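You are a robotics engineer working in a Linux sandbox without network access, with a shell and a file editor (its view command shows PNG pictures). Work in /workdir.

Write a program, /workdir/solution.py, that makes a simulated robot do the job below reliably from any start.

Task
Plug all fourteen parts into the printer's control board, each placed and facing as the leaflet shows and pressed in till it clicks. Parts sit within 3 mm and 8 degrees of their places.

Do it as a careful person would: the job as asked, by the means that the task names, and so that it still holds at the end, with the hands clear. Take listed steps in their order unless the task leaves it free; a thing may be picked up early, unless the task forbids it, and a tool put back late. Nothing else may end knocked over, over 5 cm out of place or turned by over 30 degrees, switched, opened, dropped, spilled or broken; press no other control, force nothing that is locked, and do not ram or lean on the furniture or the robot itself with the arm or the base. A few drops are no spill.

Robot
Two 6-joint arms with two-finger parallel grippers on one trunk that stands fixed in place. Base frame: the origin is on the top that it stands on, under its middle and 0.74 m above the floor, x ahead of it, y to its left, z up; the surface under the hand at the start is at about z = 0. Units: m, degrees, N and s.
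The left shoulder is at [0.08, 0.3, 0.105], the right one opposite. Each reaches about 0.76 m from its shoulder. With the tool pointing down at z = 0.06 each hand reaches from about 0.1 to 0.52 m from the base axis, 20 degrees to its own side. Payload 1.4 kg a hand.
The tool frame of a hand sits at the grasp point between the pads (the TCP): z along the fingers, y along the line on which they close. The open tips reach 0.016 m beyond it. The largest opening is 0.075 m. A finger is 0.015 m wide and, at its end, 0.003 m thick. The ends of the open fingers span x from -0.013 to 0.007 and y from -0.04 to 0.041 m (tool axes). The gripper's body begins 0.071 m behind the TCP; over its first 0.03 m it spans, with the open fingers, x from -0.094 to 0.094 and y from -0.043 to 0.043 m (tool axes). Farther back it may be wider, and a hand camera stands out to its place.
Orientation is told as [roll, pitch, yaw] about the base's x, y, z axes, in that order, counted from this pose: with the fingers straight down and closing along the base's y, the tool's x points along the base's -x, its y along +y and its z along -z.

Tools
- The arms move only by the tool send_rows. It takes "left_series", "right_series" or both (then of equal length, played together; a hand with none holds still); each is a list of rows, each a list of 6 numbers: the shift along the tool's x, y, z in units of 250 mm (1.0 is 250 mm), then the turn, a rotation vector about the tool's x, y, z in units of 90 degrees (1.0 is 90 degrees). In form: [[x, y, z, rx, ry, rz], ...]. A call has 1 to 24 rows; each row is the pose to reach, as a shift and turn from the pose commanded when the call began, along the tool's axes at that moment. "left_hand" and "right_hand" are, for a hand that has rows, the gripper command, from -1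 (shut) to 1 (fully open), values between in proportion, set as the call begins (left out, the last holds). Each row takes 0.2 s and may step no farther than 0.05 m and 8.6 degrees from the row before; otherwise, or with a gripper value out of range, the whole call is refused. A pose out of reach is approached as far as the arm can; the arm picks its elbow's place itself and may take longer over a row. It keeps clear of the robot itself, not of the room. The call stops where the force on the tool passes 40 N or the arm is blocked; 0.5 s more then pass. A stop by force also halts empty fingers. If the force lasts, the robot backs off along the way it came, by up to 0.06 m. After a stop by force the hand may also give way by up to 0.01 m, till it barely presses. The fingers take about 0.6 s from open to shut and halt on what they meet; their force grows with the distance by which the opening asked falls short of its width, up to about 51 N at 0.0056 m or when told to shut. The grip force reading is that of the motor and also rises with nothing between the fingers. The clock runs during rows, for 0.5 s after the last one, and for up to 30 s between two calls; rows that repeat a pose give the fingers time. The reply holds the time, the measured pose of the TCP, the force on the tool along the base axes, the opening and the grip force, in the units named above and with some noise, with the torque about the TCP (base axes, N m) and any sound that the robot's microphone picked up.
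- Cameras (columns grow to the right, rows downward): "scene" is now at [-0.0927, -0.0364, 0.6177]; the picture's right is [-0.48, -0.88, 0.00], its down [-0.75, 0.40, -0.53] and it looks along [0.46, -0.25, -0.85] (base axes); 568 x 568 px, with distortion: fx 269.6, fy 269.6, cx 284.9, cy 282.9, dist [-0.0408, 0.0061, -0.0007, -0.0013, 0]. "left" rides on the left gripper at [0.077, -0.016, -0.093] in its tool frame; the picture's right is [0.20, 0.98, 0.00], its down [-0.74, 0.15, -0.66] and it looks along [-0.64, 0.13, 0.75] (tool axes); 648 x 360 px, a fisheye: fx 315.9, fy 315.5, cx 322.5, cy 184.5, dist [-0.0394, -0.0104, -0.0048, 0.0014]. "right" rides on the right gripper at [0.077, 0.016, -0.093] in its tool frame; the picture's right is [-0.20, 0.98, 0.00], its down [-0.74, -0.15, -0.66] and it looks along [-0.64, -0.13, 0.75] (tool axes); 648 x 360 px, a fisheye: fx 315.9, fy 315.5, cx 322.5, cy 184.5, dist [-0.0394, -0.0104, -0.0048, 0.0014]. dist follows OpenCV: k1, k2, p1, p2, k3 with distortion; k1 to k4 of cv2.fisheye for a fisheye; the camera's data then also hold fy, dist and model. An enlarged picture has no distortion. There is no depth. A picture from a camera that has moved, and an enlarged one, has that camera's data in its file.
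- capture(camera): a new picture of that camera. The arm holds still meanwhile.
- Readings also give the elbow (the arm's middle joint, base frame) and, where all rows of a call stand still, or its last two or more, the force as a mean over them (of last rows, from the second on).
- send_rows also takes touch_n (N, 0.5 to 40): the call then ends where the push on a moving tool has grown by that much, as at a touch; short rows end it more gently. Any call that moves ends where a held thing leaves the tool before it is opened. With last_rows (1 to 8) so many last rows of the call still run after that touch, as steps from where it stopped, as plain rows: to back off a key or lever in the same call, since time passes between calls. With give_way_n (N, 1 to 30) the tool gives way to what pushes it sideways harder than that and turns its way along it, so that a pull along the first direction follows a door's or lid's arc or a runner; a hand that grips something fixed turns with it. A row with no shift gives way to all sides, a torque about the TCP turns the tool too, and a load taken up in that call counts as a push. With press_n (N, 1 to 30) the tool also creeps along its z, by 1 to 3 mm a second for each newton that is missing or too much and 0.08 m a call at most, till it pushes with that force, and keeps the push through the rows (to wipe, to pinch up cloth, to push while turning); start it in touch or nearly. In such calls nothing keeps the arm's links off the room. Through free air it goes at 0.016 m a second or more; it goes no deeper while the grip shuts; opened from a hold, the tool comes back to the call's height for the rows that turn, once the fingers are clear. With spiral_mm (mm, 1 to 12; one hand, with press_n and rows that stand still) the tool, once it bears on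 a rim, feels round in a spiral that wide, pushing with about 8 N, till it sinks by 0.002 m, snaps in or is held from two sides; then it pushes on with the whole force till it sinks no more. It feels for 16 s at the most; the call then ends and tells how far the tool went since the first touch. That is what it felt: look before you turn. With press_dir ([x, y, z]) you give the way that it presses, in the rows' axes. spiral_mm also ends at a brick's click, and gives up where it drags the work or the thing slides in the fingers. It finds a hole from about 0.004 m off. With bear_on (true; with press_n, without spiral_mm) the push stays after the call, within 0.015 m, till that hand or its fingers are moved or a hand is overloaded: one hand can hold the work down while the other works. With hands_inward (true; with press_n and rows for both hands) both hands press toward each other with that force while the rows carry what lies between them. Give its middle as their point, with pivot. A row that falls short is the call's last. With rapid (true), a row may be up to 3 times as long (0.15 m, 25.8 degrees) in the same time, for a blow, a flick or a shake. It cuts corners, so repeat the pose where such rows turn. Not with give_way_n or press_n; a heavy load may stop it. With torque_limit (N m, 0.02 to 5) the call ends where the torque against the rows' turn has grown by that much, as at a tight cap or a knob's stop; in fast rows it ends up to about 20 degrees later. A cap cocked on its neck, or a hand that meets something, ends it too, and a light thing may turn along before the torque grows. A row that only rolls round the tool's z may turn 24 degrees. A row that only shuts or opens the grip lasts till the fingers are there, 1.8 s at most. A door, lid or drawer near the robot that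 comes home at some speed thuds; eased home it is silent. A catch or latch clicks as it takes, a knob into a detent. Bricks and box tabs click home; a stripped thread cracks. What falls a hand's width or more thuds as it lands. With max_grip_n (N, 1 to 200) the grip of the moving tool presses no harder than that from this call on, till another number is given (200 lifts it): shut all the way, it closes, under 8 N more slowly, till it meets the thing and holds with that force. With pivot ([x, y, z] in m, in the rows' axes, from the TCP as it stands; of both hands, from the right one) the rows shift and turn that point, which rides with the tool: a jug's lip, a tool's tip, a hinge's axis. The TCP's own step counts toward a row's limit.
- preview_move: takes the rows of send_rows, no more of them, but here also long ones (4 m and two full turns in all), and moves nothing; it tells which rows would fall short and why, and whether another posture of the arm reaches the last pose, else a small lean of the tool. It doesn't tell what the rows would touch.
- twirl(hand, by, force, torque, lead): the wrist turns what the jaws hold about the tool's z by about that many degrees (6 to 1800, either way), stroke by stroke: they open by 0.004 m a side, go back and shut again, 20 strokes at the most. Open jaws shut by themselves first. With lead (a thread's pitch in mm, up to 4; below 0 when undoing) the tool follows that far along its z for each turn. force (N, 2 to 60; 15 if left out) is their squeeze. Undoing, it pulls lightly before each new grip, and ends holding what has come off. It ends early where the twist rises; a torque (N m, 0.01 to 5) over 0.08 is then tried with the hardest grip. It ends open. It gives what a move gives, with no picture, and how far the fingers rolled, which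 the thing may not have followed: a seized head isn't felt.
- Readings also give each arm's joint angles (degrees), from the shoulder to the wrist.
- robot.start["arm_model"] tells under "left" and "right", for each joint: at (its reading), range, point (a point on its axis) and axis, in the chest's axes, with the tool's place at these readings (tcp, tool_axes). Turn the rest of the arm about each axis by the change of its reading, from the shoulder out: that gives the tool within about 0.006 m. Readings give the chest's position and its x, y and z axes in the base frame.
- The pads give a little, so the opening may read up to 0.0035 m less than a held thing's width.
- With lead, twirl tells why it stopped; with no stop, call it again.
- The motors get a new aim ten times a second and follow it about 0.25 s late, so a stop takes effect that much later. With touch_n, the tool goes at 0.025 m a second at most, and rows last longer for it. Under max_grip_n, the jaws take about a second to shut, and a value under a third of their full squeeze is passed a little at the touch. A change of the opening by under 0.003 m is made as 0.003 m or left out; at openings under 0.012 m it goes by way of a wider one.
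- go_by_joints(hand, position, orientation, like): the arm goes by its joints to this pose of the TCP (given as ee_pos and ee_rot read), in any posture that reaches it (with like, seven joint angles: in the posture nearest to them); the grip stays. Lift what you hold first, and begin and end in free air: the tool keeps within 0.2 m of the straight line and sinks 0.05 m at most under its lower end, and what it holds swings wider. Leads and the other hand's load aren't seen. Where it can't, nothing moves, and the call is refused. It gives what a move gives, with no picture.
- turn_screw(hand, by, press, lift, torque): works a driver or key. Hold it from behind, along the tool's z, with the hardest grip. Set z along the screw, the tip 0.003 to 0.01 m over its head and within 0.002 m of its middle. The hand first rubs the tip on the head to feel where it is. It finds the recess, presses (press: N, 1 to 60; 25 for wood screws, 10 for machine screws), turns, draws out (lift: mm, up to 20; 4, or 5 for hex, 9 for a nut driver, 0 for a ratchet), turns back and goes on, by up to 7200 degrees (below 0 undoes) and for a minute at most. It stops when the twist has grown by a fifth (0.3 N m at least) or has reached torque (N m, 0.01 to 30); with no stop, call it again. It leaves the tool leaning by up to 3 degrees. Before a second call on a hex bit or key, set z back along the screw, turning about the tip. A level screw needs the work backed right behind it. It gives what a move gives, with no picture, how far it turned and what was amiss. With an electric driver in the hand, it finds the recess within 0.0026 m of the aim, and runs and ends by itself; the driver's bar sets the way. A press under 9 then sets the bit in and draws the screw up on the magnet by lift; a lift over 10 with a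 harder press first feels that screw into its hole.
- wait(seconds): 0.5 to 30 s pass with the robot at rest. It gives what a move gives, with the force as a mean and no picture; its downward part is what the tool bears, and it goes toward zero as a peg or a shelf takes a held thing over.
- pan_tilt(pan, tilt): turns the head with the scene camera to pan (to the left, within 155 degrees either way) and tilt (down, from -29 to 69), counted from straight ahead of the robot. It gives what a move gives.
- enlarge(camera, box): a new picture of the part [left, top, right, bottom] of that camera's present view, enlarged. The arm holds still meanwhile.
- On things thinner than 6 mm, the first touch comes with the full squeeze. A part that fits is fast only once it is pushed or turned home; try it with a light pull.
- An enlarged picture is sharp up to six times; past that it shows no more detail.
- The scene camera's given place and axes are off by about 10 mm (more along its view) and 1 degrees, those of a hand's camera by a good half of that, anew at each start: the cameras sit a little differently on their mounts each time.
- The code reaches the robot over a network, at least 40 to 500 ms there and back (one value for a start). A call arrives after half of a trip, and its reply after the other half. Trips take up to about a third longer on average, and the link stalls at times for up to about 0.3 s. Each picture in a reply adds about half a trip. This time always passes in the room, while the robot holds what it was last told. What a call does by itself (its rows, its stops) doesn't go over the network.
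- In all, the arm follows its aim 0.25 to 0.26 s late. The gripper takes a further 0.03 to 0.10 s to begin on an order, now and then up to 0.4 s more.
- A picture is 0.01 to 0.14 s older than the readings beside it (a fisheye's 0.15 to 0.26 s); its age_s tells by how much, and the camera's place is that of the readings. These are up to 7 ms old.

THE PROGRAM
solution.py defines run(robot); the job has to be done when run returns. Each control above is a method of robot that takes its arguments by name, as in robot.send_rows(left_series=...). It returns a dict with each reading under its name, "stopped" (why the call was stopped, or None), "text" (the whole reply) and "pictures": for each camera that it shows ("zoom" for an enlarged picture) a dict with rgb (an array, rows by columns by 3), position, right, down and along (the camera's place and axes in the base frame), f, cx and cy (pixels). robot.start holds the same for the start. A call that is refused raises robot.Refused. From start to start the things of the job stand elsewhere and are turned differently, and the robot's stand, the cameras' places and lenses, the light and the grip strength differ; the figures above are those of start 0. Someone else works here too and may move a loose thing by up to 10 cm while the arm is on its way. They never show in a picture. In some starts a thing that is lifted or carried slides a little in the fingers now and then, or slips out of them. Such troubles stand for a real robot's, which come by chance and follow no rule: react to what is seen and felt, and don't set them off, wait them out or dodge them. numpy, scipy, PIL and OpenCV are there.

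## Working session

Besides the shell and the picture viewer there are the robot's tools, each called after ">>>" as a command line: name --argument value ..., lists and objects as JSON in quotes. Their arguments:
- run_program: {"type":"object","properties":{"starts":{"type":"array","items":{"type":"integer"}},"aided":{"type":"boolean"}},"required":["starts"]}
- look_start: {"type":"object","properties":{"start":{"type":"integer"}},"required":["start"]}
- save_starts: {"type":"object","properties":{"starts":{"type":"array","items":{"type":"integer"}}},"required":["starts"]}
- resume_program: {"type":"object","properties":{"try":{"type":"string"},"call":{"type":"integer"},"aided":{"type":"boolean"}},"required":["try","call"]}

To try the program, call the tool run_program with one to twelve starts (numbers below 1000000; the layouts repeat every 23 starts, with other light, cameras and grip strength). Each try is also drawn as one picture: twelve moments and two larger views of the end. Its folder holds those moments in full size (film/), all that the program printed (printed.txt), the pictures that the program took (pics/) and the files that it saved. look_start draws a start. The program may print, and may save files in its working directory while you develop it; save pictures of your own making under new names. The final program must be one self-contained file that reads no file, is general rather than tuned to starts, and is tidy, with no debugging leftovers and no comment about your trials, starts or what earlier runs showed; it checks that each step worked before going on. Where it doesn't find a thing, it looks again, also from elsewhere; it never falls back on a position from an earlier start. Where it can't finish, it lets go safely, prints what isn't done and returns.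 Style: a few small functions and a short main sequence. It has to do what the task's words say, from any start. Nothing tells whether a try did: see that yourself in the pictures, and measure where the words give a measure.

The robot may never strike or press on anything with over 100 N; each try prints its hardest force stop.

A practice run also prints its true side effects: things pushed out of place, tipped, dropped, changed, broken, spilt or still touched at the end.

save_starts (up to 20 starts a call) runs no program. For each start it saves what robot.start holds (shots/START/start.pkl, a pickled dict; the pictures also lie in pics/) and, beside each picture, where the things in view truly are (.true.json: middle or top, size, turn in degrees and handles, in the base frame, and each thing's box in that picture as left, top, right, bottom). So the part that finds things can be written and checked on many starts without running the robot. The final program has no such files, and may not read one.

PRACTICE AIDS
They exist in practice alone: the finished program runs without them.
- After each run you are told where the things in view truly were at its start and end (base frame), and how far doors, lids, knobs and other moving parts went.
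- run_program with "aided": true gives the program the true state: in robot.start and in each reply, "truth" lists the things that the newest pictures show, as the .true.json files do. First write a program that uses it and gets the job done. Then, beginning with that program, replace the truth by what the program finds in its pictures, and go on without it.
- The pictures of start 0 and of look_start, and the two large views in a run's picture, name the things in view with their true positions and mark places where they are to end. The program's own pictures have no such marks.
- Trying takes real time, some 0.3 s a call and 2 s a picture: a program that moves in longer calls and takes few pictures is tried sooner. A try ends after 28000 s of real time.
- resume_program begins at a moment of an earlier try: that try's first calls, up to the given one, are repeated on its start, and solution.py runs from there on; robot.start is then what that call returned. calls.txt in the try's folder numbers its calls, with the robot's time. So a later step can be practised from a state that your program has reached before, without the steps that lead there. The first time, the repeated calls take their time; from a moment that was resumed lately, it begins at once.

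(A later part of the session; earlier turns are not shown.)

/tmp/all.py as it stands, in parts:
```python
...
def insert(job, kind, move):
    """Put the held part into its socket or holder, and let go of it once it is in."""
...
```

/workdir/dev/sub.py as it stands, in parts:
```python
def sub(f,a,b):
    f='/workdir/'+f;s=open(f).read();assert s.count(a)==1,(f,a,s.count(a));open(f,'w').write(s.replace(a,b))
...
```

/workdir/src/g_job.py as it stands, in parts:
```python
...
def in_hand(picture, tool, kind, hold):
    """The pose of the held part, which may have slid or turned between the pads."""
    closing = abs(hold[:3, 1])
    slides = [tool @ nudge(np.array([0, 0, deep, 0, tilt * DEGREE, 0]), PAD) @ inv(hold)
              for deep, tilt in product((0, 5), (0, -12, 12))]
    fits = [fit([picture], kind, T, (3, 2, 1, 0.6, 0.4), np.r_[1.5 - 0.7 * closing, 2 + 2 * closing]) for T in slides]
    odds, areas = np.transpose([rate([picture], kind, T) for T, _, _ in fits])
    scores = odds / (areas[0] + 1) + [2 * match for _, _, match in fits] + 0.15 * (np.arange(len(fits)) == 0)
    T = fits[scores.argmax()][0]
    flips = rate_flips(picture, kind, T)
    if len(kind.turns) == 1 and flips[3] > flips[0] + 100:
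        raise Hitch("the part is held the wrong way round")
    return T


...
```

```bash
cd /workdir && cat dev/hooks.py dev/mock.py dev/tr.sh dev/runlog.py dev/sub.py dev/build.sh
```

```text
# ================= dev hooks
import time, pickle, re, base64, zlib, copy
np.set_printoptions(precision=1, suppress=True, linewidth=200)
DEV = dict(calls=0, t=0, n=0, log=[], t0=time.time(), job=None, file=open('trace.txt', 'a'), hitches=[], moves=0)
def say(*a): print('[%d %ds]' % (DEV['calls'], DEV['t']), *a, flush=True, file=DEV['file'])
def show6(T, about=np.zeros(3)): return offset(T, about) / UNITS
def draw(p, things, size=420, gamma=.75):
    scale = size / p.size[0]
    im = cv2.resize((255 * np.clip(p.rgb[..., ::-1] / 255, 0, 1) ** gamma).astype(np.uint8), None, fx=scale, fy=scale, interpolation=cv2.INTER_AREA)
    for shape, T in things:
        for u, v in (p.project(place(T, shape.points[outline(p, shape, T)[0]])) + .5) * scale - .5:
            cv2.circle(im, (int(u * 16), int(v * 16)), 10, (0, 0, 255) if shape not in KINDS else (0, 255, 255), -1, cv2.LINE_AA, 4)
    return im
def keep(tag, p, things, size=420):
    im = draw(p, things, size); cv2.putText(im, f'{p.call} {tag}', (4, 16), 0, .55, (255, 255, 255), 2); cv2.imwrite(f'v{p.call:04d}_{tag.split()[0]}.jpg', im)
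KL = list(dict.fromkeys(k for k, _ in STEPS))
def pack(p): return dict(call=p.call, camera=p.camera0, things=[(KL.index(s) if s in KL else {BENCH: -1, GROUND: -3, CASE: -4}.get(s, -2), T) for s, T in p.things], opening=p.opening, gains=p.gains)
class Spy:
    def __init__(s, robot): s.robot = robot; s.start = robot.start; s.Refused = robot.Refused
    def __getattr__(s, name):
        def call(**kw):
            r = getattr(s.robot, name)(**kw); DEV['calls'] += 1; DEV['t'] = r.get('time', DEV['t']); DEV['reply'] = r
            odd = [l for l in r.get('text', '').split('\n') if l and not re.match(r'(left|right|chest|head|time|stops so far)', l)]
            if name == 'send_rows' and odd: say('   text:', odd)
            if r.get('truth') is not None: DEV['truth'] = r['truth']
            return r
        return call
def wrap(owner, name):
    def deco(f):
        old = owner[name] if isinstance(owner, dict) else getattr(owner, name)
        new = lambda *a, **k: f(old, *a, **k)
        owner.__setitem__(name, new) if isinstance(owner, dict) else setattr(owner, name, new)
    return deco
G_ = globals()
@wrap(Hitch, '__init__')
def _(old, h, *a):
    old(h, *a); say('HITCH', *a); DEV['hitches'].append('%d:%s' % (DEV['calls'], str(a[0]).replace('the ', '')[:18]))
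@wrap(Picture, '__init__')
def _(old, p, data, gains, *a):
    old(p, data, gains, *a); p.call = DEV['calls']; p.gains = gains; p.opening = 75
@wrap(Arm, 'picture')
def _(old, arm, *a):
    p = old(arm, *a); p.camera0 = p.camera; p.opening = arm.opening; DEV.setdefault('pics', []).append(p); DEV['pics'] = DEV['pics'][-4:]; return p
@wrap(Job, 'head_picture')
def _(old, job, *a):
    p = old(job, *a); p.camera0 = p.camera; DEV['job'] = job; return p
@wrap(G_, 'calibrate')
def _(old, job):
    arm = job.arm; old(job); m = np.array([show6(arm.tool(q) @ arm.lens() @ s, BENCH.centre) for q, s, _ in arm.sightings])
    say('calibrated', arm.side, len(m), 'rms', np.sqrt((m ** 2).mean(0)).round(2).tolist(), 'origin', job.origin, 'mount', arm.errors[18:] / UNITS)
@wrap(G_, 'touch_down')
def _(old, job):
    arm = job.arm; e = arm.errors; old(job); m = np.array([show6(arm.tool(q) @ arm.lens() @ s, BENCH.centre) for q, s, _ in arm.sightings])
    say('touched', [np.array([place(arm.tool(q, x), TIP)[2] - z for x in (e, arm.errors)]) for q, z in arm.touches], 'rms', np.sqrt((m ** 2).mean(0)).round(2).tolist(), 'mount', arm.errors[18:] / UNITS)
@wrap(G_, 'fit')
def _(old, pictures, shape, *a):
    r = old(pictures, shape, *a); DEV['fits'] = DEV.get('fits', [])[-8:] + [(shape, *r)]; return r
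@wrap(G_, 'find_case')
def _(old, job, wide, tiles):
    old(job, wide, tiles); say('case', show6(job.case)[[0, 1, 5]], 'head', show6(DEV['fits'][-3][1]), 'matches', [round(float(f[3]), 2) for f in DEV['fits'][-3:]])
@wrap(G_, 'gather')
def _(old, job, pictures, regions, kinds):
    t = time.time(); parts = old(job, pictures, regions, kinds)
    say('gather %.0fs' % (time.time() - t), ' '.join(f'{k.name.split()[0][:4]}{place(T, k.centre)[:2].round().astype(int).tolist()}'.replace(' ', '') for k, T in parts))
    for p in pictures: keep('survey', p, [(CASE, job.case)] + parts, 568); p.camera0 = p.camera
    DEV['log'].append(dict(what='gather', pictures=[pack(p) for p in pictures], origin=job.origin, parts=[(KL.index(k), T) for k, T in parts]))
    return parts
@wrap(G_, 'best_poses')
def _(old, pictures, kind, poses):
    DEV['best'] = old(pictures, kind, poses); return DEV['best']
@wrap(G_, 'rate_flips')
def _(old, *a):
    r = old(*a); DEV['flips'] = DEV.get('flips', 0) + r; return r
@wrap(G_, 'look')
def _(old, job, kind, guess):
    DEV['best'] = None; DEV['pics'] = []; DEV['flips'] = np.zeros(4); T = None
    try: T = old(job, kind, guess); return T
    finally:
        if DEV['best']:
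            o, a, B = DEV['best'][0]; T = B if T is None else T; c = place(T, kind.centre); f = np.sort(DEV['flips'])
            say('look', kind.name, 'odds', round(o), 'per %.1f' % (o / (a + 1)), 'at', c, 'moved', c - place(guess, kind.centre), 'up', T[2, :3].round(2).tolist(), 'turned %.0f' % angle(T, guess), 'rested', c - place(B, kind.centre), *(['lead %.0f in %d' % (f[-1] - f[-2], len(DEV['pics']))] if f.any() else []))
            for p in DEV['pics']: keep('look ' + kind.name, p, [(kind, T)], 320)
            DEV['log'].append(dict(what='look', pictures=[pack(p) for p in DEV['pics']], kind=KL.index(kind), guess=guess, T=T))
def lean_of(X): return round(np.degrees(np.arccos(min(1, -X[2, 2]))))
@wrap(Planner, 'next_move')
def _(old, P):
    t = time.time(); m = old(P); DEV['moves'] += 1
    say('plan %.0fs' % (time.time() - t), P.arm.side, 'PLUG' if m.plugs else 'UP' if m.goal[2, 2] > .9 else 'LAY', 'xyz'[abs(m.hold[:3, 1]).argmax()], 'lean', lean_of(m.tool), lean_of(m.goal @ m.hold), 'pad', place(m.hold, PAD), 'width %.1f open %.1f' % (m.width, m.opening), 'to', m.goal[:3, 3], 'q', np.degrees(P.arm.solve(m.tool)).round())
    return m
@wrap(Arm, 'glide')
def _(old, arm, T, *a):
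    old(arm, T, *a); DEV['miss'] = arm.miss(T); DEV['target'] = T
@wrap(Arm, 'reach')
def _(old, arm, T):
    old(arm, T); DEV['miss'] = arm.miss(T)
@wrap(Arm, 'fingers_to')
def _(old, arm, opening):
    m = DEV.get('miss'); before = arm.tool(); old(arm, opening)
    say('   fingers', round(opening), '->', round(arm.opening, 1), 'miss', m, 'shift', place(arm.tool(), PAD) - place(before, PAD), 'F', DEV['reply'][arm.side + '_ft_force'])
@wrap(Arm, 'settle')
def _(old, arm, T, within):
    c = DEV['calls']; old(arm, T, within); say('   settled in', DEV['calls'] - c, arm.miss(T))
@wrap(G_, 'in_hand')
def _(old, p, tool, kind, hold):
    T = None
    try: T = old(p, tool, kind, hold); return T
    finally:
        S = tool @ inv(hold) if T is None else T; o, a = rate([p], kind, S); DEV['held'] = S
        say('   in hand', show6(inv(tool) @ S @ hold, PAD), 'odds %.0f per %.1f' % (o, o / (a + 1)))
        DEV['log'].append(dict(what='hand', pictures=[pack(p)], kind=KL.index(kind), tool=tool, hold=hold, T=S))
@wrap(G_, 'aim')
def _(old, job, kind, move, seat):
    was = job.case if move.plugs else np.eye(4); DEV['fits'] = []
    try: return old(job, kind, move, seat)
    finally:
        fits = [f for f in DEV['fits'] if f[0] in (CASE, GROUND)]
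        if fits:
            shape, seen, _, match = max(fits, key=lambda f: f[3]); p = DEV['pics'][-1]; DEV['log'][-1].update(goal=was @ seat, was=was, seen=seen)
            say('   board', show6(seen @ inv(was), (was @ seat)[:3, 3]), *['%.2f' % f[3] for f in fits], 'case', show6(job.case)[[0, 1, 5]])
            keep('hand ' + kind.name, p, [(kind, DEV['held']), (shape, seen)], 640)
@wrap(G_, 'wiggle')
def _(old, arm, tool, point, sway):
    before = arm.miss(tool)
    try: old(arm, tool, point, sway)
    finally: say('   wiggle', sway, before, '->', arm.miss(tool), 'turn', show6(arm.tool() @ inv(tool))[3:])
@wrap(Arm, 'send')
def _(old, arm, *a):
    try: old(arm, *a)
    finally:
        if DEV.get('press') is not None: DEV['zs'].append(arm.miss(DEV['press'])); DEV['Fs'].append(DEV['reply'][arm.side + '_ft_force'][2])
@wrap(G_, 'press')
def _(old, arm, tool, point, depth):
    DEV.update(press=tool, zs=[arm.miss(tool)], Fs=[]); c = arm.clicks; r = None
    try: r = old(arm, tool, point, depth); return r
    finally:
        DEV['press'] = None; z = np.array(DEV['zs'])
        say('   press', 'TOP' if point is TIP else 'held', 'z', z[:, 2], 'xy', z[0, :2], z[-2, :2], 'F %.0f' % max(DEV['Fs'], default=0), 'open %.1f' % arm.opening, 'clicks', arm.clicks - c, r)
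        DEV.setdefault('marks', []).append(('T' if point is TIP else '') + ('+' if arm.clicks > c else '-'))
def freeze(job):
    d = {k: v for k, v in vars(job).items() if k != 'robot'}
    for n in ('arm', 'idle'):
        a = d[n]; d[n] = {k: v for k, v in vars(a).items() if k != 'robot'}; d[n]['wide'] = {k: v for k, v in vars(a.wide).items() if k != 'rgb'}
    for n in ('loose', 'seated'): d[n] = [(KL.index(k), T) for k, T in d[n]]
    return base64.b85encode(zlib.compress(pickle.dumps((d, DEV['calls'])))).decode()
def thaw(text, robot):
    d, DEV['calls'] = pickle.loads(zlib.decompress(base64.b85decode(text))); job = Job.__new__(Job)
    for n in ('arm', 'idle'):
        a = d[n]; arm = Arm.__new__(Arm); w = Picture.__new__(Picture); vars(w).update(a['wide']); vars(arm).update(a, robot=robot, wide=w); d[n] = arm
    for n in ('loose', 'seated'): d[n] = [(KL[k], T) for k, T in d[n]]
    vars(job).update(d, robot=robot); return job
@wrap(G_, 'install')
def _(old, job, kind, seat):
    say('=====', kind.name, len(job.seated) + 1); open(f's{DEV["calls"]}.state', 'w').write(freeze(job))
    DEV['marks'] = []; n, m = len(DEV['hitches']), DEV['moves']; r = old(job, kind, seat)
    DEV.setdefault('brief', []).append(f'{kind.name.split()[0][:4]}{DEV["moves"] - m}' + ''.join(DEV['marks']) + ('' if r else ' FAILED') + ('(' + ';'.join(DEV['hitches'][n:][:4]) + ')' if DEV['hitches'][n:] else ''))
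    pickle.dump(DEV['log'], open('log.pkl', 'wb')); return r
def dump(): pickle.dump(DEV['log'], open('log.pkl', 'wb')); print(' '.join(DEV.get('brief', [])), '| sim %.0f real %.0f s' % (DEV['t'], time.time() - DEV['t0']))
@wrap(G_, 'run')
def _(old, robot):
    try: old(Spy(robot))
    finally: dump()

@wrap(G_, 'work_on')
def _(old, job, kind, seat):
    if DEV['t'] > 7000: return False
    return old(job, kind, seat)
"""Kinematic stand-in: python3 mock.py START [file]; pictures are the start's, with the camera's place updated."""
import os,sys,pickle,copy
os.environ['OMP_NUM_THREADS']='1';os.environ['OPENBLAS_NUM_THREADS']='1'
import numpy as np
from scipy.spatial.transform import Rotation as Rot
DOWN=np.diag([-1.,1,-1])
def P(R,p): T=np.eye(4);T[:3,:3]=R;T[:3,3]=p;return T
class Mock:
    class Refused(Exception): pass
    def __init__(s,n):
        s.start=pickle.load(open(f'/workdir/shots/{n}/start.pkl','rb'));s.t=0;s.calls=0;s.pics=0
        s.T={h:P(Rot.from_euler('xyz',s.start[h+'_ee_rot'],degrees=True).as_matrix()@DOWN,s.start[h+'_ee_pos']) for h in('left','right')};s.op=dict(left=.075,right=.075)
        s.X={h:np.linalg.inv(s.T[h])@P(np.array([p['right'],p['down'],p['along']]).T,p['position']) for h,p in s.start['pictures'].items() if h in s.T}
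    def reply(s):
        r=dict(s.start,time=s.t,pictures={},text='mock',stopped=None);s.calls+=1
        for h,T in s.T.items(): r[h+'_ee_pos']=list(T[:3,3]);r[h+'_ee_rot']=list(Rot.from_matrix(T[:3,:3]@DOWN).as_euler('xyz',degrees=True));r[h+'_opening']=s.op[h]
        return r
    def send_rows(s,**k):
        for h in s.T:
            if h+'_series' in k:
                rows=k[h+'_series'];assert 1<=len(rows)<=24,len(rows);last=np.eye(4)
                for r in rows:
                    M=P(Rot.from_rotvec(np.array(r[3:])*np.pi/2).as_matrix(),np.array(r[:3])/4);D=np.linalg.inv(last)@M;last=M
                    if np.linalg.norm(D[:3,3])>.05 or Rot.from_matrix(D[:3,:3]).magnitude()>.15: raise s.Refused('step')
                s.T[h]=s.T[h]@last;s.t+=.2*len(rows)+.7
                if h+'_hand' in k: s.op[h]=(k[h+'_hand']+1)*.0375
        return s.reply()
    def wait(s,seconds): s.t+=seconds;return s.reply()
    def pan_tilt(s,pan,tilt): return s.reply()
    def preview_move(s,**k): return s.reply()
    def pic(s,c):
        p=dict(s.start['pictures'][c]);s.pics+=1
        if c in s.T: C=s.T[c]@s.X[c];p.update(position=list(C[:3,3]),right=list(C[:3,0]),down=list(C[:3,1]),along=list(C[:3,2]))
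        return p
    def capture(s,camera): return dict(pictures={camera:s.pic(camera)})
    def enlarge(s,camera,box): assert box[2]>box[0] and box[3]>box[1];return dict(pictures={'zoom':s.pic(camera)})
if __name__=='__main__':
    import runpy;f=os.path.abspath(sys.argv[2] if len(sys.argv)>2 else '/workdir/solution.py');os.makedirs('/tmp/mock',exist_ok=True);os.chdir('/tmp/mock')
    g=runpy.run_path(f);G=g['run'].__globals__;slide0,fit0=G['slide'],G['fit']
    G['slide']=lambda p,s,T,st:T if p.fisheye else slide0(p,s,T,st)
    def fit(p,s,T,*a):
        if s in G['KINDS']: return fit0(p,s,T,*a)
        r=(T,np.diag([1e3]*3+[1e7]*3),.5)
        if 'DEV' in G: G['DEV']['fits']=G['DEV'].get('fits',[])+[(s,*r)]
        return r
    G['fit']=fit
    m=Mock(int(sys.argv[1]));g['run'](m);print('mock time',m.t,'calls',m.calls,'pics',m.pics)
#!/bin/bash
# tr.sh RUN FROM TO [pattern]
awk -v a=$2 -v b=$3 '{n=substr($1,2)+0; if(n>=a&&n<=b) print}' /workdir/runs/$1/trace.txt | grep -E "${4:-.}" | sed -E 's/^\[([0-9]+) [0-9]+s\] */\1 /; s/\[ +/[/g; s/ +/ /g; s/ \]/]/g; s/(-?)0\.( |\])/0\2/g' | cut -c1-${W:-150}
from lib import *
KL=list(dict.fromkeys(k for k,_ in STEPS))
class Run:
    def __init__(s,name):
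        s.dir=glob.glob(f'/workdir/runs/{name}*')[0] if '_' not in name else f'/workdir/runs/{name}'
        s.log=pickle.load(open(s.dir+'/log.pkl','rb'))
        calls=[int(l.split()[0]) for l in open(s.dir+'/calls.txt') if l.split()[-1] in('capture','enlarge')]
        files=sorted((f for f in glob.glob(s.dir+'/pics/*.png') if not os.path.basename(f).startswith('000_')),key=lambda f:int(os.path.basename(f).split('_')[0]))
        s.files=dict(zip(calls[len(calls)-len(files):],files))
    def data(s,call):
        f=s.files[call];d=json.load(open(f[:-3]+'json'));d['rgb']=cv2.imread(f)[...,::-1];return d
    def pic(s,e):
        things=[(KL[k] if k>=0 else {-1:BENCH,-3:GROUND,-4:CASE}.get(k) or fingers(round(e['opening'])),T) for k,T in e['things']]
        p=Picture(s.data(e['call']),e['gains']);p.camera,p.things=e['camera'],things;p.call=e['call'];return p
    def entries(s,what,kind=None):
        return [dict(e,pictures=[s.pic(p) for p in e['pictures']]) for e in s.log if e['what']==what and (kind is None or KL[e['kind']] is kind)]
def crop(im,p,c,r):
    u,v=p.project(c);h=int(r*p.f[0]/norm(c-p.camera[:3,3]));s=len(im)/p.size[0];return cv2.getRectSubPix(im,(int(2*h*s),)*2,(float(u*s),float(v*s)))
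def sub(f,a,b):
    f='/workdir/'+f;s=open(f).read();assert s.count(a)==1,(f,a,s.count(a));open(f,'w').write(s.replace(a,b))
A,B,C,D,E,F,G,H=['src/'+n+'.py' for n in 'a_geometry b_vision c_room d_arm e_plan f_look g_job h_main'.split()]
#!/bin/bash
cd /workdir; cat src/[a-y]_*.py "$@" > solution.py; python3 -m py_compile solution.py && wc -l solution.py
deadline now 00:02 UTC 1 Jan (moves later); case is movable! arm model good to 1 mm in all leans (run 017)
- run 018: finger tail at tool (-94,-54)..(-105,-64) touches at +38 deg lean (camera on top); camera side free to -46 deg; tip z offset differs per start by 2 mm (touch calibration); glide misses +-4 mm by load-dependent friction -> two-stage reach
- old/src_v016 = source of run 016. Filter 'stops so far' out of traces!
```

```bash
cd /workdir && python3 - <<'E'
import sys; sys.path.insert(0,'dev')
from sub import *
sub(G,"+ 0.15 * (np.arange(len(fits)) == 0)","+ 0.45 * (np.arange(len(fits)) == 0)")
E
dev/build.sh dev/hooks.py && rm -rf /tmp/mock && timeout 500 python3 dev/mock.py 2 2>&1 | tail -20; head -c 2500 /tmp/mock/trace.txt
```

```text
1650 solution.py
[2 3s]    text: ['mock']
[4 9s]    text: ['mock']
[6 14s]    text: ['mock']
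[7 15s]    text: ['mock']
[9 20s]    text: ['mock']
[11 26s]    text: ['mock']
[13 30s]    text: ['mock']
[15 36s]    text: ['mock']
[16 37s]    text: ['mock']
[18 42s]    text: ['mock']
[19 45s]    text: ['mock']
[21 51s]    text: ['mock']
[23 55s]    text: ['mock']
[25 61s]    text: ['mock']
[26 62s]    text: ['mock']
[27 62s] calibrated right 11 rms [0.0, 0.0, 0.0, 0.0, 0.0, 0.0] origin [ 313.9 -316.     0. ] mount [0. 0. 0. 0. 0. 0.]
[28 64s]    text: ['mock']
[29 70s]    text: ['mock']
[30 74s]    text: ['mock']
[34 74s] case [0. 0. 0.] head [5. 0. 0. 0. 0. 0.] matches [0.5, 0.5, 0.5]
[34 74s] gather 21s heat[144,101] yell[-10,155] blue[-16,271] step[150,167] term[-162,142] term[-114,186] step[36,145] firm[147,206] step[120,258] step[75,163]
[35 79s]    text: ['mock']
[36 84s]    text: ['mock']
[37 87s]    text: ['mock']
[38 89s]    text: ['mock']
[39 92s]    text: ['mock']
[40 97s]    text: ['mock']
[41 99s]    text: ['mock']
[42 101s]    text: ['mock']
[43 103s]    text: ['mock']
[44 106s]    text: ['mock']
[45 112s]    text: ['mock']
[46 117s]    text: ['mock']
[47 119s]    text: ['mock']
[48 121s]    text: ['mock']
[49 124s]    text: ['mock']
[49 124s] touched [] rms [0.0, 0.0, 0.0, 0.0, 0.0, 0.0] mount [0. 0. 0. 0. 0. 0.]
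[49 124s] ===== stepper driver 1
[50 130s]    text: ['mock']
[51 132s]    text: ['mock']
[53 138s]    text: ['mock']
[54 138s] HITCH the part isn't there
[54 138s] look stepper driver odds -860 per -2.6 at [ 28.1 141.   48.4] moved [-8.1 -4.  29.5] up [0.4, -0.84, -0.36] turned 162 rested [0. 0. 0.]
[55 143s]    text: ['mock']
[56 147s]    text: ['mock']
[60 147s] case [0. 0. 0.] head [0. 0. 0. 0. 0. 0.] matches [0.5, 0.5, 0.5]
[60 147s] gather 14s heat[144,101] yell[-10,155] blue[-16,271] step[150,167] term[-162,142] term[-114,186] step[36,145] firm[147,206] step[120,258] step[75,163]
[61 152s]    text: ['mock']
[62 155s]    text: ['mock']
[64 160s]    text: ['mock']
[65 160s] HITCH the part isn't there
[65 160s] look stepper driver odds -860 per -2.6 at [ 28.1 141.   48.4] moved [-8.1 -4.  29.5] up [0.4, -0.84, -0.36] turned 162 rested [0. 0. 0.]
[66 164s]    text: ['mock']
[68 169s]    text: ['mock']
[69 170s]    text: ['mock']
[70 170s] HITCH the part isn't there
[70 170s] look stepper driver odds -749 per -2.6 at [ 67.  157.   44.9] moved [-8.4 -5.5 21.1] up [0.4, -0.79, 0.47] turned 154 rested [0. 0. 0.]
[71 176s]    text: ['mock']
[73 181s]    tex
```

```bash
cd /workdir && ps aux | grep mock | head -3; grep -n "0.45 \*" src/g_job.py; wc -l solution.py; grep -v "text:" /tmp/mock/trace.txt | cut -c1-110 | tail -5; df -h /workdir | tail -1; du -sh runs
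```

```text
agent     6483  0.0  0.0   4320  2660 ?        S    21:51   0:00 grep mock
47:    scores = odds / (areas[0] + 1) + [2 * match for _, _, match in fits] + 0.45 * (np.arange(len(fits)) == 0)
1650 solution.py
[1046 2500s] look yellow fuse odds -308 per -2.9 at [ 46.2 236.8  41.1] moved [ 3.  -1.9 22.5] up [0.83, 0.35,
[1049 2507s] gather 1s yell[110,174]
[1054 2518s] HITCH the part isn't there
[1054 2518s] look yellow fuse odds -297 per -2.5 at [ 92.9 171.   14.6] moved [-17.5  -3.5  -4.4] up [0.96, -0
[1056 2523s] gather 1s yell[-94,356]
/dev/vda        252G  2.8G   79G   4% /
1.2G	runs
```

>>> run_program --starts '[0,2,4,5,7,9]'

```text
start 0: the program ran to its end; ended at 4813 s after 1656 calls; force stops 0; side effects: none; picture: runs/019_start0/film.png
truly, at the start (base frame, m): stepper driver middle [0.365, -0.029, 0.016], turned 32.0 degrees; stepper driver middle [0.27, -0.057, 0.019], turned 84.0 degrees; stepper driver middle [0.26, -0.17, 0.021], turned 180.0 degrees; stepper driver middle [0.234, -0.209, 0.016], turned -167.0 degrees; stepper driver middle [0.426, -0.382, 0.016], turned -50.0 degrees; red blade fuse middle [0.376, -0.205, 0.011], turned 104.0 degrees; blue blade fuse middle [0.182, -0.032, 0.011], turned 150.0 degrees; yellow blade fuse middle [0.355, -0.469, 0.011], turned 95.0 degrees; terminal block middle [0.134, -0.134, 0.007], turned 107.0 degrees; terminal block middle [0.137, -0.086, 0.007], turned -145.0 degrees; heater relay middle [0.376, -0.247, 0.016], turned -113.0 degrees; wireless card middle [0.268, -0.52, 0.027], turned -90.0 degrees; firmware stick middle [0.213, -0.52, 0.031], turned -90.0 degrees; board fan middle [0.268, -0.605, 0.02], turned -90.0 degrees; drop off tray middle [0.458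, 0.27, 0.03], turned -90.0 degrees; electronics board middle [0.298, -0.35, 0.01], turned -90.0 degrees
truly, at the end (base frame, m): stepper driver middle [0.3, -0.394, 0.035], turned -90.0 degrees; stepper driver middle [0.3, -0.364, 0.035], turned -90.0 degrees; stepper driver middle [0.3, -0.304, 0.035], turned -90.0 degrees; stepper driver middle [0.3, -0.274, 0.035], turned -90.0 degrees; stepper driver middle [0.3, -0.334, 0.035], turned -90.0 degrees; red blade fuse middle [0.255, -0.272, 0.033], turned 91.0 degrees; blue blade fuse middle [0.255, -0.308, 0.033], turned 91.0 degrees; yellow blade fuse middle [0.255, -0.344, 0.033], turned 91.0 degrees; terminal block middle [0.211, -0.278, 0.033], turned -90.0 degrees; terminal block middle [0.211, -0.324, 0.033], turned -90.0 degrees; heater relay middle [0.3, -0.431, 0.038], turned -89.0 degrees; wireless card middle [0.211, -0.372, 0.04], turned -90.0 degrees; firmware stick middle [0.211, -0.422, 0.044], turned 90.0 degrees; board fan middle [0.255, -0.406, 0.038], turned -90.0 degrees; drop off tray middle [0.458, 0.27, 0.03], turned -90.0 degrees; control board case middle [0.258, -0.35, 0.023], turned -90.0 degrees
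14 of 14 parts clicked home.
step3+ step3+ step3+ step3+ step4+(340:stopped in row 6 (;353:part isn't there) heat2+ red16 FAILED blue16 FAILED(913:part has slid too ) yell3+ boar1+ term15+(1099:arm fell short;1113:arm fell short;1127:arm fell short;1141:arm fell short) term3+ wire1+ firm4-+ red3+ blue3+ | sim 4812 real 3955 s

start 2: the program ran to its end; ended at 2706 s after 886 calls; force stops 0; side effects: none; picture: runs/019_start2/film.png
truly, at the start (base frame, m): stepper driver middle [0.297, -0.03, 0.016], turned -104.0 degrees; stepper driver middle [0.434, -0.046, 0.016], turned 82.0 degrees; stepper driver middle [0.387, -0.139, 0.022], turned 9.0 degrees; stepper driver middle [0.465, -0.137, 0.016], turned 100.0 degrees; stepper driver middle [0.349, -0.159, 0.016], turned -69.0 degrees; red blade fuse middle [0.472, -0.096, 0.011], turned -66.0 degrees; blue blade fuse middle [0.267, 0.047, 0.003], turned 24.0 degrees; yellow blade fuse middle [0.303, -0.148, 0.011], turned 96.0 degrees; terminal block middle [0.15, -0.161, 0.007], turned -141.0 degrees; terminal block middle [0.199, -0.118, 0.012], turned -19.0 degrees; heater relay middle [0.455, -0.201, 0.016], turned -54.0 degrees; wireless card middle [0.318, -0.47, 0.027], turned -90.0 degrees; firmware stick middle [0.263, -0.47, 0.031], turned -90.0 degrees; board fan middle [0.318, -0.555, 0.02], turned -90.0 degrees; electronics board middle [0.348, -0.3, 0.01], turned -90.0 degrees; control board case middle [0.308, -0.3, 0.023], turned -90.0 degrees
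truly, at the end (base frame, m): stepper driver middle [0.35, -0.344, 0.035], turned -90.0 degrees; stepper driver middle [0.35, -0.314, 0.035], turned -90.0 degrees; stepper driver middle [0.35, -0.254, 0.035], turned -90.0 degrees; stepper driver middle [0.35, -0.284, 0.035], turned -90.0 degrees; stepper driver middle [0.35, -0.224, 0.035], turned -90.0 degrees; red blade fuse middle [0.305, -0.222, 0.033], turned 90.0 degrees; blue blade fuse middle [0.305, -0.258, 0.033], turned 90.0 degrees; yellow blade fuse middle [0.305, -0.294, 0.033], turned 90.0 degrees; terminal block middle [0.261, -0.274, 0.033], turned -90.0 degrees; terminal block middle [0.261, -0.228, 0.033], turned -90.0 degrees; heater relay middle [0.35, -0.381, 0.038], turned 91.0 degrees; wireless card middle [0.261, -0.322, 0.04], turned -89.0 degrees; firmware stick middle [0.261, -0.372, 0.044], turned -90.0 degrees; board fan middle [0.305, -0.356, 0.038], turned -91.0 degrees; drop off tray middle [0.508, 0.32, 0.03], turned -90.0 degrees; control board case middle [0.308, -0.3, 0.023], turned -90.0 degrees
14 of 14 parts clicked home.
step3+ step3+ step2+ step4+(296:part doesn't go in) step3+ heat2+ red3+ blue3+ yell3+ boar1+ term3+ term3+ wire1+ firm1+ | sim 2706 real 2375 s

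start 4: the program ran to its end; ended at 2996 s after 905 calls; force stops 0; side effects: none; picture: runs/019_start4/film.png
truly, at the start (base frame, m): stepper driver middle [0.451, -0.032, 0.016], turned -66.0 degrees; stepper driver middle [0.345, -0.053, 0.016], turned 177.0 degrees; stepper driver middle [0.446, -0.327, 0.016], turned -148.0 degrees; stepper driver middle [0.469, -0.184, 0.016], turned 142.0 degrees; stepper driver middle [0.312, -0.115, 0.021], turned 161.0 degrees; red blade fuse middle [0.352, -0.11, 0.011], turned -180.0 degrees; blue blade fuse middle [0.22, -0.01, 0.011], turned 168.0 degrees; yellow blade fuse middle [0.422, -0.26, 0.011], turned 80.0 degrees; terminal block middle [0.191, -0.091, 0.007], turned -114.0 degrees; terminal block middle [0.191, -0.038, 0.007], turned 80.0 degrees; heater relay middle [0.428, -0.127, 0.016], turned -150.0 degrees; wireless card middle [0.318, -0.47, 0.027], turned -90.0 degrees; firmware stick middle [0.263, -0.47, 0.031], turned -90.0 degrees; board fan middle [0.318, -0.555, 0.02], turned -90.0 degrees; electronics board middle [0.348, -0.3, 0.01], turned -90.0 degrees; control board case middle [0.308, -0.3, 0.023], turned -90.0 degrees
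truly, at the end (base frame, m): stepper driver middle [0.35, -0.344, 0.035], turned -90.0 degrees; stepper driver middle [0.35, -0.314, 0.035], turned -90.0 degrees; stepper driver middle [0.35, -0.254, 0.035], turned -90.0 degrees; stepper driver middle [0.35, -0.284, 0.035], turned -90.0 degrees; stepper driver middle [0.35, -0.224, 0.035], turned -90.0 degrees; red blade fuse middle [0.305, -0.222, 0.033], turned 90.0 degrees; blue blade fuse middle [0.305, -0.258, 0.033], turned 90.0 degrees; terminal block middle [0.261, -0.228, 0.033], turned -90.0 degrees; terminal block middle [0.261, -0.274, 0.033], turned -91.0 degrees; heater relay middle [0.35, -0.381, 0.038], turned 90.0 degrees; wireless card middle [0.261, -0.322, 0.04], turned -90.0 degrees; firmware stick middle [0.262, -0.372, 0.045], turned -90.0 degrees; board fan middle [0.305, -0.356, 0.038], turned -90.0 degrees; drop off tray middle [0.508, 0.32, 0.03], turned -90.0 degrees; control board case middle [0.308, -0.3, 0.023], turned -90.0 degrees
14 of 14 parts clicked home.
step2+ step2+ step2+ step4+(225:stopped in row 6 () step3+ heat3+ red3+ blue3+ yell3+ boar1+ term3+ term3+ wire1+ firm4-+ | sim 2996 real 2589 s

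start 5: the program ran to its end; ended at 3868 s after 1398 calls; force stops 0; side effects: none; picture: runs/019_start5/film.png
truly, at the start (base frame, m): stepper driver middle [0.376, -0.042, 0.016], turned 9.0 degrees; stepper driver middle [0.411, -0.06, 0.016], turned -129.0 degrees; stepper driver middle [0.393, -0.171, 0.016], turned -77.0 degrees; stepper driver middle [0.292, -0.214, 0.016], turned -134.0 degrees; stepper driver middle [0.38, -0.265, 0.016], turned -30.0 degrees; red blade fuse middle [0.362, -0.361, 0.011], turned 147.0 degrees; blue blade fuse middle [0.4, -0.117, 0.011], turned 61.0 degrees; yellow blade fuse middle [0.368, -0.398, 0.011], turned -41.0 degrees; terminal block middle [0.213, -0.159, 0.015], turned 130.0 degrees; terminal block middle [0.143, -0.07, 0.007], turned -173.0 degrees; heater relay middle [0.338, -0.488, 0.016], turned 162.0 degrees; wireless card middle [0.268, -0.52, 0.027], turned -90.0 degrees; firmware stick middle [0.213, -0.52, 0.031], turned -90.0 degrees; board fan middle [0.268, -0.605, 0.02], turned -90.0 degrees; drop off tray middle [0.458, 0.27, 0.03], turned -90.0 degrees; electronics board middle [0.298, -0.35, 0.01], turned -90.0 degrees
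truly, at the end (base frame, m): stepper driver middle [0.301, -0.394, 0.035], turned -90.0 degrees; stepper driver middle [0.301, -0.364, 0.035], turned -90.0 degrees; stepper driver middle [0.301, -0.334, 0.035], turned -90.0 degrees; stepper driver middle [0.301, -0.274, 0.035], turned -91.0 degrees; stepper driver middle [0.301, -0.304, 0.035], turned -90.0 degrees; red blade fuse middle [0.256, -0.272, 0.033], turned -91.0 degrees; blue blade fuse middle [0.256, -0.308, 0.033], turned 90.0 degrees; yellow blade fuse middle [0.256, -0.344, 0.033], turned -90.0 degrees; terminal block middle [0.212, -0.278, 0.033], turned -90.0 degrees; terminal block middle [0.212, -0.324, 0.033], turned -90.0 degrees; heater relay middle [0.3, -0.431, 0.038], turned 90.0 degrees; wireless card middle [0.212, -0.372, 0.04], turned -90.0 degrees; firmware stick middle [0.212, -0.422, 0.044], turned -90.0 degrees; board fan middle [0.256, -0.406, 0.038], turned -90.0 degrees; drop off tray middle [0.458, 0.27, 0.03], turned -90.0 degrees; control board case middle [0.259, -0.35, 0.023], turned -90.0 degrees
14 of 14 parts clicked home.
step3+ step3+ step3+ step2+ step3+ heat3+ red6+(470:fingers didn't get) blue4+(609:fingers didn't get) yell6+(711:part doesn't go in;751:arm fell short) boar1-T-T- term3-+ term3+ wire4------+(1208:part doesn't go in) firm1+ | sim 3868 real 3635 s

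start 7: the program ran to its end; ended at 3473 s after 1276 calls; force stops 0; side effects: none; picture: runs/019_start7/film.png
truly, at the start (base frame, m): stepper driver middle [0.396, -0.037, 0.016], turned 96.0 degrees; stepper driver middle [0.255, -0.088, 0.017], turned -177.0 degrees; stepper driver middle [0.417, -0.287, 0.016], turned -76.0 degrees; stepper driver middle [0.384, -0.148, 0.016], turned 31.0 degrees; stepper driver middle [0.238, -0.213, 0.016], turned 155.0 degrees; red blade fuse middle [0.43, -0.143, 0.011], turned 14.0 degrees; blue blade fuse middle [0.287, -0.003, 0.003], turned 31.0 degrees; yellow blade fuse middle [0.294, -0.155, 0.011], turned 76.0 degrees; terminal block middle [0.134, -0.074, 0.007], turned 32.0 degrees; terminal block middle [0.179, -0.11, 0.015], turned 102.0 degrees; heater relay middle [0.365, -0.419, 0.016], turned 20.0 degrees; wireless card middle [0.268, -0.52, 0.027], turned -90.0 degrees; firmware stick middle [0.213, -0.52, 0.031], turned -90.0 degrees; board fan middle [0.268, -0.605, 0.02], turned -90.0 degrees; drop off tray middle [0.458, 0.27, 0.03], turned -90.0 degrees; electronics board middle [0.298, -0.35, 0.01], turned -90.0 degrees
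truly, at the end (base frame, m): stepper driver middle [0.3, -0.394, 0.035], turned -90.0 degrees; stepper driver middle [0.3, -0.364, 0.035], turned -90.0 degrees; stepper driver middle [0.301, -0.304, 0.035], turned -90.0 degrees; stepper driver middle [0.301, -0.334, 0.035], turned -91.0 degrees; stepper driver middle [0.301, -0.274, 0.035], turned -90.0 degrees; red blade fuse middle [0.256, -0.273, 0.034], turned 90.0 degrees; blue blade fuse middle [0.256, -0.308, 0.033], turned 90.0 degrees; yellow blade fuse middle [0.255, -0.344, 0.033], turned 90.0 degrees; terminal block middle [0.212, -0.324, 0.033], turned -90.0 degrees; terminal block middle [0.212, -0.278, 0.033], turned -90.0 degrees; heater relay middle [0.3, -0.431, 0.038], turned 90.0 degrees; wireless card middle [0.211, -0.371, 0.04], turned -90.0 degrees; firmware stick middle [0.211, -0.422, 0.044], turned 90.0 degrees; board fan middle [0.112, -0.547, 0.005], turned -165.0 degrees; drop off tray middle [0.458, 0.27, 0.03], turned -90.0 degrees; control board case middle [0.258, -0.35, 0.023], turned -90.0 degrees
13 of 14 parts clicked home.
Not plugged in: board fan
step3+ step4-+ step3+ step3+ step3+ heat6--+ red4-+ blue3+ yell3+ boar5 FAILED(761:part isn't there;770:part isn't there;784:stopped in row 9 (;795:part isn't there) term3+ term2+ wire1+ firm7-+(1104:part isn't there) boar0 FAILED | sim 3473 real 3080 s

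start 9: the program ran to its end; ended at 2900 s after 937 calls; force stops 0; side effects: none; picture: runs/019_start9/film.png
truly, at the start (base frame, m): stepper driver middle [0.176, -0.055, 0.016], turned -53.0 degrees; stepper driver middle [0.222, -0.039, 0.016], turned 23.0 degrees; stepper driver middle [0.233, -0.169, 0.016], turned 2.0 degrees; stepper driver middle [0.379, -0.288, 0.016], turned 142.0 degrees; stepper driver middle [0.382, -0.209, 0.016], turned 146.0 degrees; red blade fuse middle [0.37, -0.352, 0.011], turned 74.0 degrees; blue blade fuse middle [0.261, -0.053, 0.012], turned -47.0 degrees; yellow blade fuse middle [0.428, -0.294, 0.011], turned -57.0 degrees; terminal block middle [0.139, -0.145, 0.01], turned 77.0 degrees; terminal block middle [0.186, -0.187, 0.015], turned 88.0 degrees; heater relay middle [0.381, -0.447, 0.016], turned -161.0 degrees; wireless card middle [0.268, -0.52, 0.027], turned -90.0 degrees; firmware stick middle [0.213, -0.52, 0.031], turned -90.0 degrees; board fan middle [0.268, -0.605, 0.02], turned -90.0 degrees; drop off tray middle [0.458, 0.27, 0.03], turned -90.0 degrees; electronics board middle [0.298, -0.35, 0.01], turned -90.0 degrees
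truly, at the end (base frame, m): stepper driver middle [0.3, -0.364, 0.035], turned -90.0 degrees; stepper driver middle [0.3, -0.394, 0.035], turned -90.0 degrees; stepper driver middle [0.3, -0.334, 0.035], turned -90.0 degrees; stepper driver middle [0.3, -0.274, 0.035], turned -90.0 degrees; stepper driver middle [0.3, -0.304, 0.035], turned -90.0 degrees; red blade fuse middle [0.255, -0.272, 0.033], turned 90.0 degrees; terminal block middle [0.211, -0.324, 0.033], turned -90.0 degrees; terminal block middle [0.211, -0.278, 0.033], turned -89.0 degrees; heater relay middle [0.3, -0.431, 0.038], turned -89.0 degrees; wireless card middle [0.211, -0.372, 0.04], turned -89.0 degrees; firmware stick middle [0.211, -0.423, 0.044], turned -90.0 degrees; board fan middle [0.255, -0.406, 0.038], turned -90.0 degrees; drop off tray middle [0.458, 0.27, 0.03], turned -90.0 degrees; control board case middle [0.258, -0.35, 0.023], turned -90.0 degrees; electronics board middle [0.298, -0.35, 0.01], turned -90.0 degrees
14 of 14 parts clicked home.
step2+ step2+ step3+ step2+ step3+ heat3+ red3+ blue4+(479:part has slid too ) yell3+ boar1+ term3+ term1+ wire1+ firm7--+ | sim 2900 real 2634 s
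```

```bash
cd /workdir && cp -r src old/src_v019 && grep -n "=====" runs/019_start0/trace.txt | tr '\n' ' '; echo; W=175 dev/tr.sh 019_start0 0 60 | head -20; W=175 dev/tr.sh 019_start0 420 720 'look|plan|HITCH|=====' | head -60
```

```text
5:[37 117s] ===== stepper driver 1 24:[102 315s] ===== stepper driver 2 43:[167 513s] ===== stepper driver 3 62:[233 718s] ===== stepper driver 4 81:[295 904s] ===== stepper driver 5 112:[386 1182s] ===== heater relay 6 130:[434 1331s] ===== red fuse 7 195:[698 2074s] ===== blue fuse 7 265:[976 2863s] ===== yellow fuse 7 290:[1045 3068s] ===== board fan 8 301:[1073 3152s] ===== terminal block 9 378:[1317 3808s] ===== terminal block 10 397:[1384 4007s] ===== wireless card 11 409:[1412 4089s] ===== firmware stick 12 445:[1513 4385s] ===== red fuse 13 470:[1581 4585s] ===== blue fuse 14 
25 calibrated right 11 rms [0.34, 0.39, 0.41, 0.08, 0.25, 0.11] origin [252. -351.9 0] mount [1.7 2. -0.2 -0.2 -0.3 -0.2]
32 case [0.9 -0.4 -0.2] head [-4.4 1.8 7.3 -0.4 0.6 -0.1] matches [0.52, 0.46, 0.46]
32 gather 36s heat[119,102] term[-122,263] term[-125,217] step[-23,141] blue[-78,317] step[11,293] yell[77,-99] step[106,320] red[118,144] step[-1,179] wire[5,-163] step[168,-
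37 touched [array([-0.4, 0])] rms [0.34, 0.4, 0.41, 0.08, 0.26, 0.1] mount [1.6 2. 0.1 -0.2 -0.3 -0.2]
37 ===== stepper driver 1
43 look stepper driver odds 874 per 1.9 at [-23.8 141.7 15.5] moved [-0.5 0.6 0.3] up [1.0, -0.0, 0.0] turned 2 rested [0 0 0.1] lead 529 in 2
43 plan 0s right LAY y lean 0 0 pad [-1. 0 15.] width 20.4 open 34.4 to [-39. 290.4 15.4] q [29. -3. 41. 52. 0 -6.]
48 fingers 0 -> 19.2 miss [0.3 -0.6 -0.5] shift [0 0 0] F [-0.6, 0.2, 0.8]
54 fingers 34 -> 34.2 miss [-1.9 -1.2 1.3] shift [0 0.1 0] F [0.2, -1.1, 0.0]
59 look stepper driver odds 1045 per 2.3 at [-46.8 280 15.5] moved [-1.8 0 0] up [1.0, -0.0, -0.0] turned 2 rested [0 0.9 -1.4] lead 714 in 2
59 plan 0s right UP y lean 40 45 pad [2.3 1.1 21.7] width 13.7 open 27.7 to [-65.2 -220.2 8.6] q [57. -26. 63. 11. 1. 2.]
434 look heater relay odds 1801 per 2.7 at [41.7 -81.1 38.9] moved [-0.5 -0.3 0.3] up [0.0, 0.0, 1.0] turned 1 rested [-0.1 0 0.1]
434 ===== red fuse 7
438 look red fuse odds 559 per 2.0 at [118.4 147.5 10.7] moved [0.2 3.1 0] up [-0.0, -1.0, 0.0] turned 5 rested [0.1 0.4 -0.6]
438 plan 0s right LAY x lean 0 0 pad [0 -3. 6.4] width 19.0 open 33.0 to [-29.7 288.2 10.8] q [17. 25. 7. 57. 0 5.]
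455 look red fuse odds 645 per 2.3 at [-24.6 278.5 10.7] moved [0.4 -1.5 0] up [-0.0, -1.0, 0.0] turned 0 rested [0.8 -0.1 -1.4]
455 plan 0s right LAY x lean 0 0 pad [0 -3. 6.4] width 19.0 open 33.0 to [-29.7 288.2 10.8] q [45. 5. 33. 52. 0 107.]
472 look red fuse odds 638 per 2.2 at [-25.9 279.2 10.7] moved [-0.9 -0.8 0] up [-0.0, -1.0, 0.0] turned 0 rested [0.5 -0.2 -1.2]
472 plan 0s right LAY x lean 0 0 pad [0 -3. 6.4] width 19.0 open 33.0 to [-29.7 288.2 10.8] q [45. 5. 33. 52. 0 107.]
488 look red fuse odds 664 per 2.3 at [-24.8 279.4 10.8] moved [0.2 -0.6 0] up [-0.0, -1.0, 0.0] turned 1 rested [0.7 -0.4 -1.6]
488 plan 0s right LAY x lean 0 0 pad [0 -3. 6.4] width 19.0 open 33.0 to [-29.7 288.2 10.8] q [45. 5. 33. 52. 0 106.]
504 look red fuse odds 609 per 2.2 at [-24.2 280.7 10.7] moved [0.8 0.7 0] up [-0.0, -1.0, 0.0] turned 0 rested [1.4 0 -2.3]
504 plan 0s right LAY x lean 5 5 pad [0 -3.3 6.7] width 19.0 open 33.0 to [-29.7 288.2 10.8] q [42. 4. 34. 50 5. 104.]
521 look red fuse odds 651 per 2.2 at [-25.5 279.9 10.7] moved [-0.5 -0.1 0] up [-0.0, -1.0, 0.0] turned 0 rested [0.5 -0.2 -1.1]
521 plan 0s right LAY x lean 5 5 pad [0 -3.3 12.2] width 19.0 open 33.0 to [-20.3 268.2 10.8] q [63. 14. 23. 55. -4. -55.]
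538 look red fuse odds 628 per 2.2 at [-25.1 258.7 10.7] moved [-0.1 -1.3 0] up [0.0, -1.0, 0.0] turned 2 rested [0 0.1 -0.2]
538 plan 0s right LAY x lean 0 0 pad [0 -3. 9.4] width 19.0 open 33.0 to [-20.3 268.2 10.8] q [52. 13. 23. 53. 0 -7.]
554 look red fuse odds 612 per 2.2 at [-22.9 260.5 10.8] moved [2.1 0.5 0] up [-0.0, -1.0, -0.0] turned 1 rested [0.9 0 -1.4]
554 plan 0s right LAY x lean 10 10 pad [0 -3.5 11.9] width 19.0 open 33.0 to [-20.3 268.2 10.8] q [53. 23. 13. 64. -1. -6.]
571 look red fuse odds 624 per 2.2 at [-25.3 258.9 10.8] moved [-0.3 -1.1 0] up [-0.0, -1.0, 0.0] turned 0 rested [0.4 -0.5 -1.]
571 plan 0s right LAY x lean 5 5 pad [0 -3. 9.7] width 19.0 open 33.0 to [-20.3 268.2 10.8] q [52. 8. 28. 48. 1. -7.]
587 look red fuse odds 632 per 2.3 at [-24.3 260.8 10.8] moved [0.7 0.8 0] up [0.0, -1.0, -0.0] turned 1 rested [0.7 0.2 -1.2]
587 plan 0s right LAY z lean 10 10 pad [-2.4 -3.5 9.4] width 18.9 open 32.9 to [-18.3 286.7 10.8] q [66. 5. 35. 51. -9. -83.]
603 look red fuse odds 638 per 2.3 at [-26. 280.3 10.8] moved [-1. 0.3 0] up [0.0, -1.0, 0.0] turned 1 rested [0.4 1.2 -2.1]
603 plan 0s right LAY x lean 10 10 pad [0 -3.4 13.1] width 19.0 open 33.0 to [-20.3 268.2 10.8] q [53. 6. 30 43. -1. 10]
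619 look red fuse odds 590 per 2.1 at [-25.7 260.8 10.8] moved [-0.7 0.8 0] up [0.0, -1.0, -0.0] turned 1 rested [0.3 0.1 -0.5]
619 plan 0s right LAY z lean 10 10 pad [-2.4 -3.5 9.4] width 18.9 open 32.9 to [-18.3 286.7 10.8] q [66. 5. 35. 51. -9. -82.]
635 look red fuse odds 621 per 2.2 at [-24.2 279.2 10.8] moved [0.8 -0.8 0] up [0.0, -1.0, -0.0] turned 1 rested [0 0.1 -0.2]
635 plan 0s right LAY x lean 15 15 pad [0 -3.7 7.3] width 19.0 open 33.0 to [-176.8 284.7 2.7] q [53. 3. 34. 38. -1. 9.]
652 look red fuse odds 560 per 2.0 at [-188.1 276.5 2.7] moved [-3.1 -3.5 0] up [0.0, -1.0, 0.0] turned 0 rested [0 0.9 -2.]
652 plan 0s right LAY x lean 5 5 pad [0 -3. 9.7] width 19.0 open 33.0 to [-20.3 268.2 10.8] q [83. -2. 41. 48. -3. 55.]
669 look red fuse odds 621 per 2.2 at [-25.5 260.7 10.8] moved [-0.5 0.7 0] up [0.0, -1.0, -0.0] turned 1 rested [0.1 0.8 -1.4]
669 plan 0s right LAY z lean 20 15 pad [-5. -3.9 9.4] width 18.9 open 32.9 to [-20.3 268.2 11.5] q [72. 8. 35. 50 -19. -76.]
686 look red fuse odds 573 per 2.0 at [-25.3 261.3 10.8] moved [-0.3 1.3 -0.8] up [-0.0, -1.0, 0.0] turned 5 rested [1. 0.5 -1.8]
686 plan 0s right LAY z lean 0 0 pad [0 -3. 9.4] width 18.9 open 32.9 to [-20.3 268.2 10.8] q [60 4. 34. 52. 1. -89.]
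698 ===== blue fuse 7
702 look blue fuse odds 618 per 2.2 at [-77.8 320.3 10.7] moved [0.3 3.1 -4.3] up [-0.0, 1.0, 0.0] turned 40 rested [-0.7 1.3 -2.4]
702 plan 0s right LAY x lean 0 0 pad [0 3. 6.4] width 19.0 open 33.0 to [-71.7 306.7 10.8] q [66. 18. 17. 55. 1. 7.]
719 look blue fuse odds 624 per 2.2 at [-66.1 300.1 10.8] moved [-1.1 0.1 0] up [0.0, 1.0, -0.0] turned 0 rested [0.3 0 -0.6]
719 plan 0s right LAY x lean 0 0 pad [0 3. 12.4] width 19.0 open 33.0 to [-67.4 309.1 10.8] q [70 10 27. 53. 1. -63.]
```

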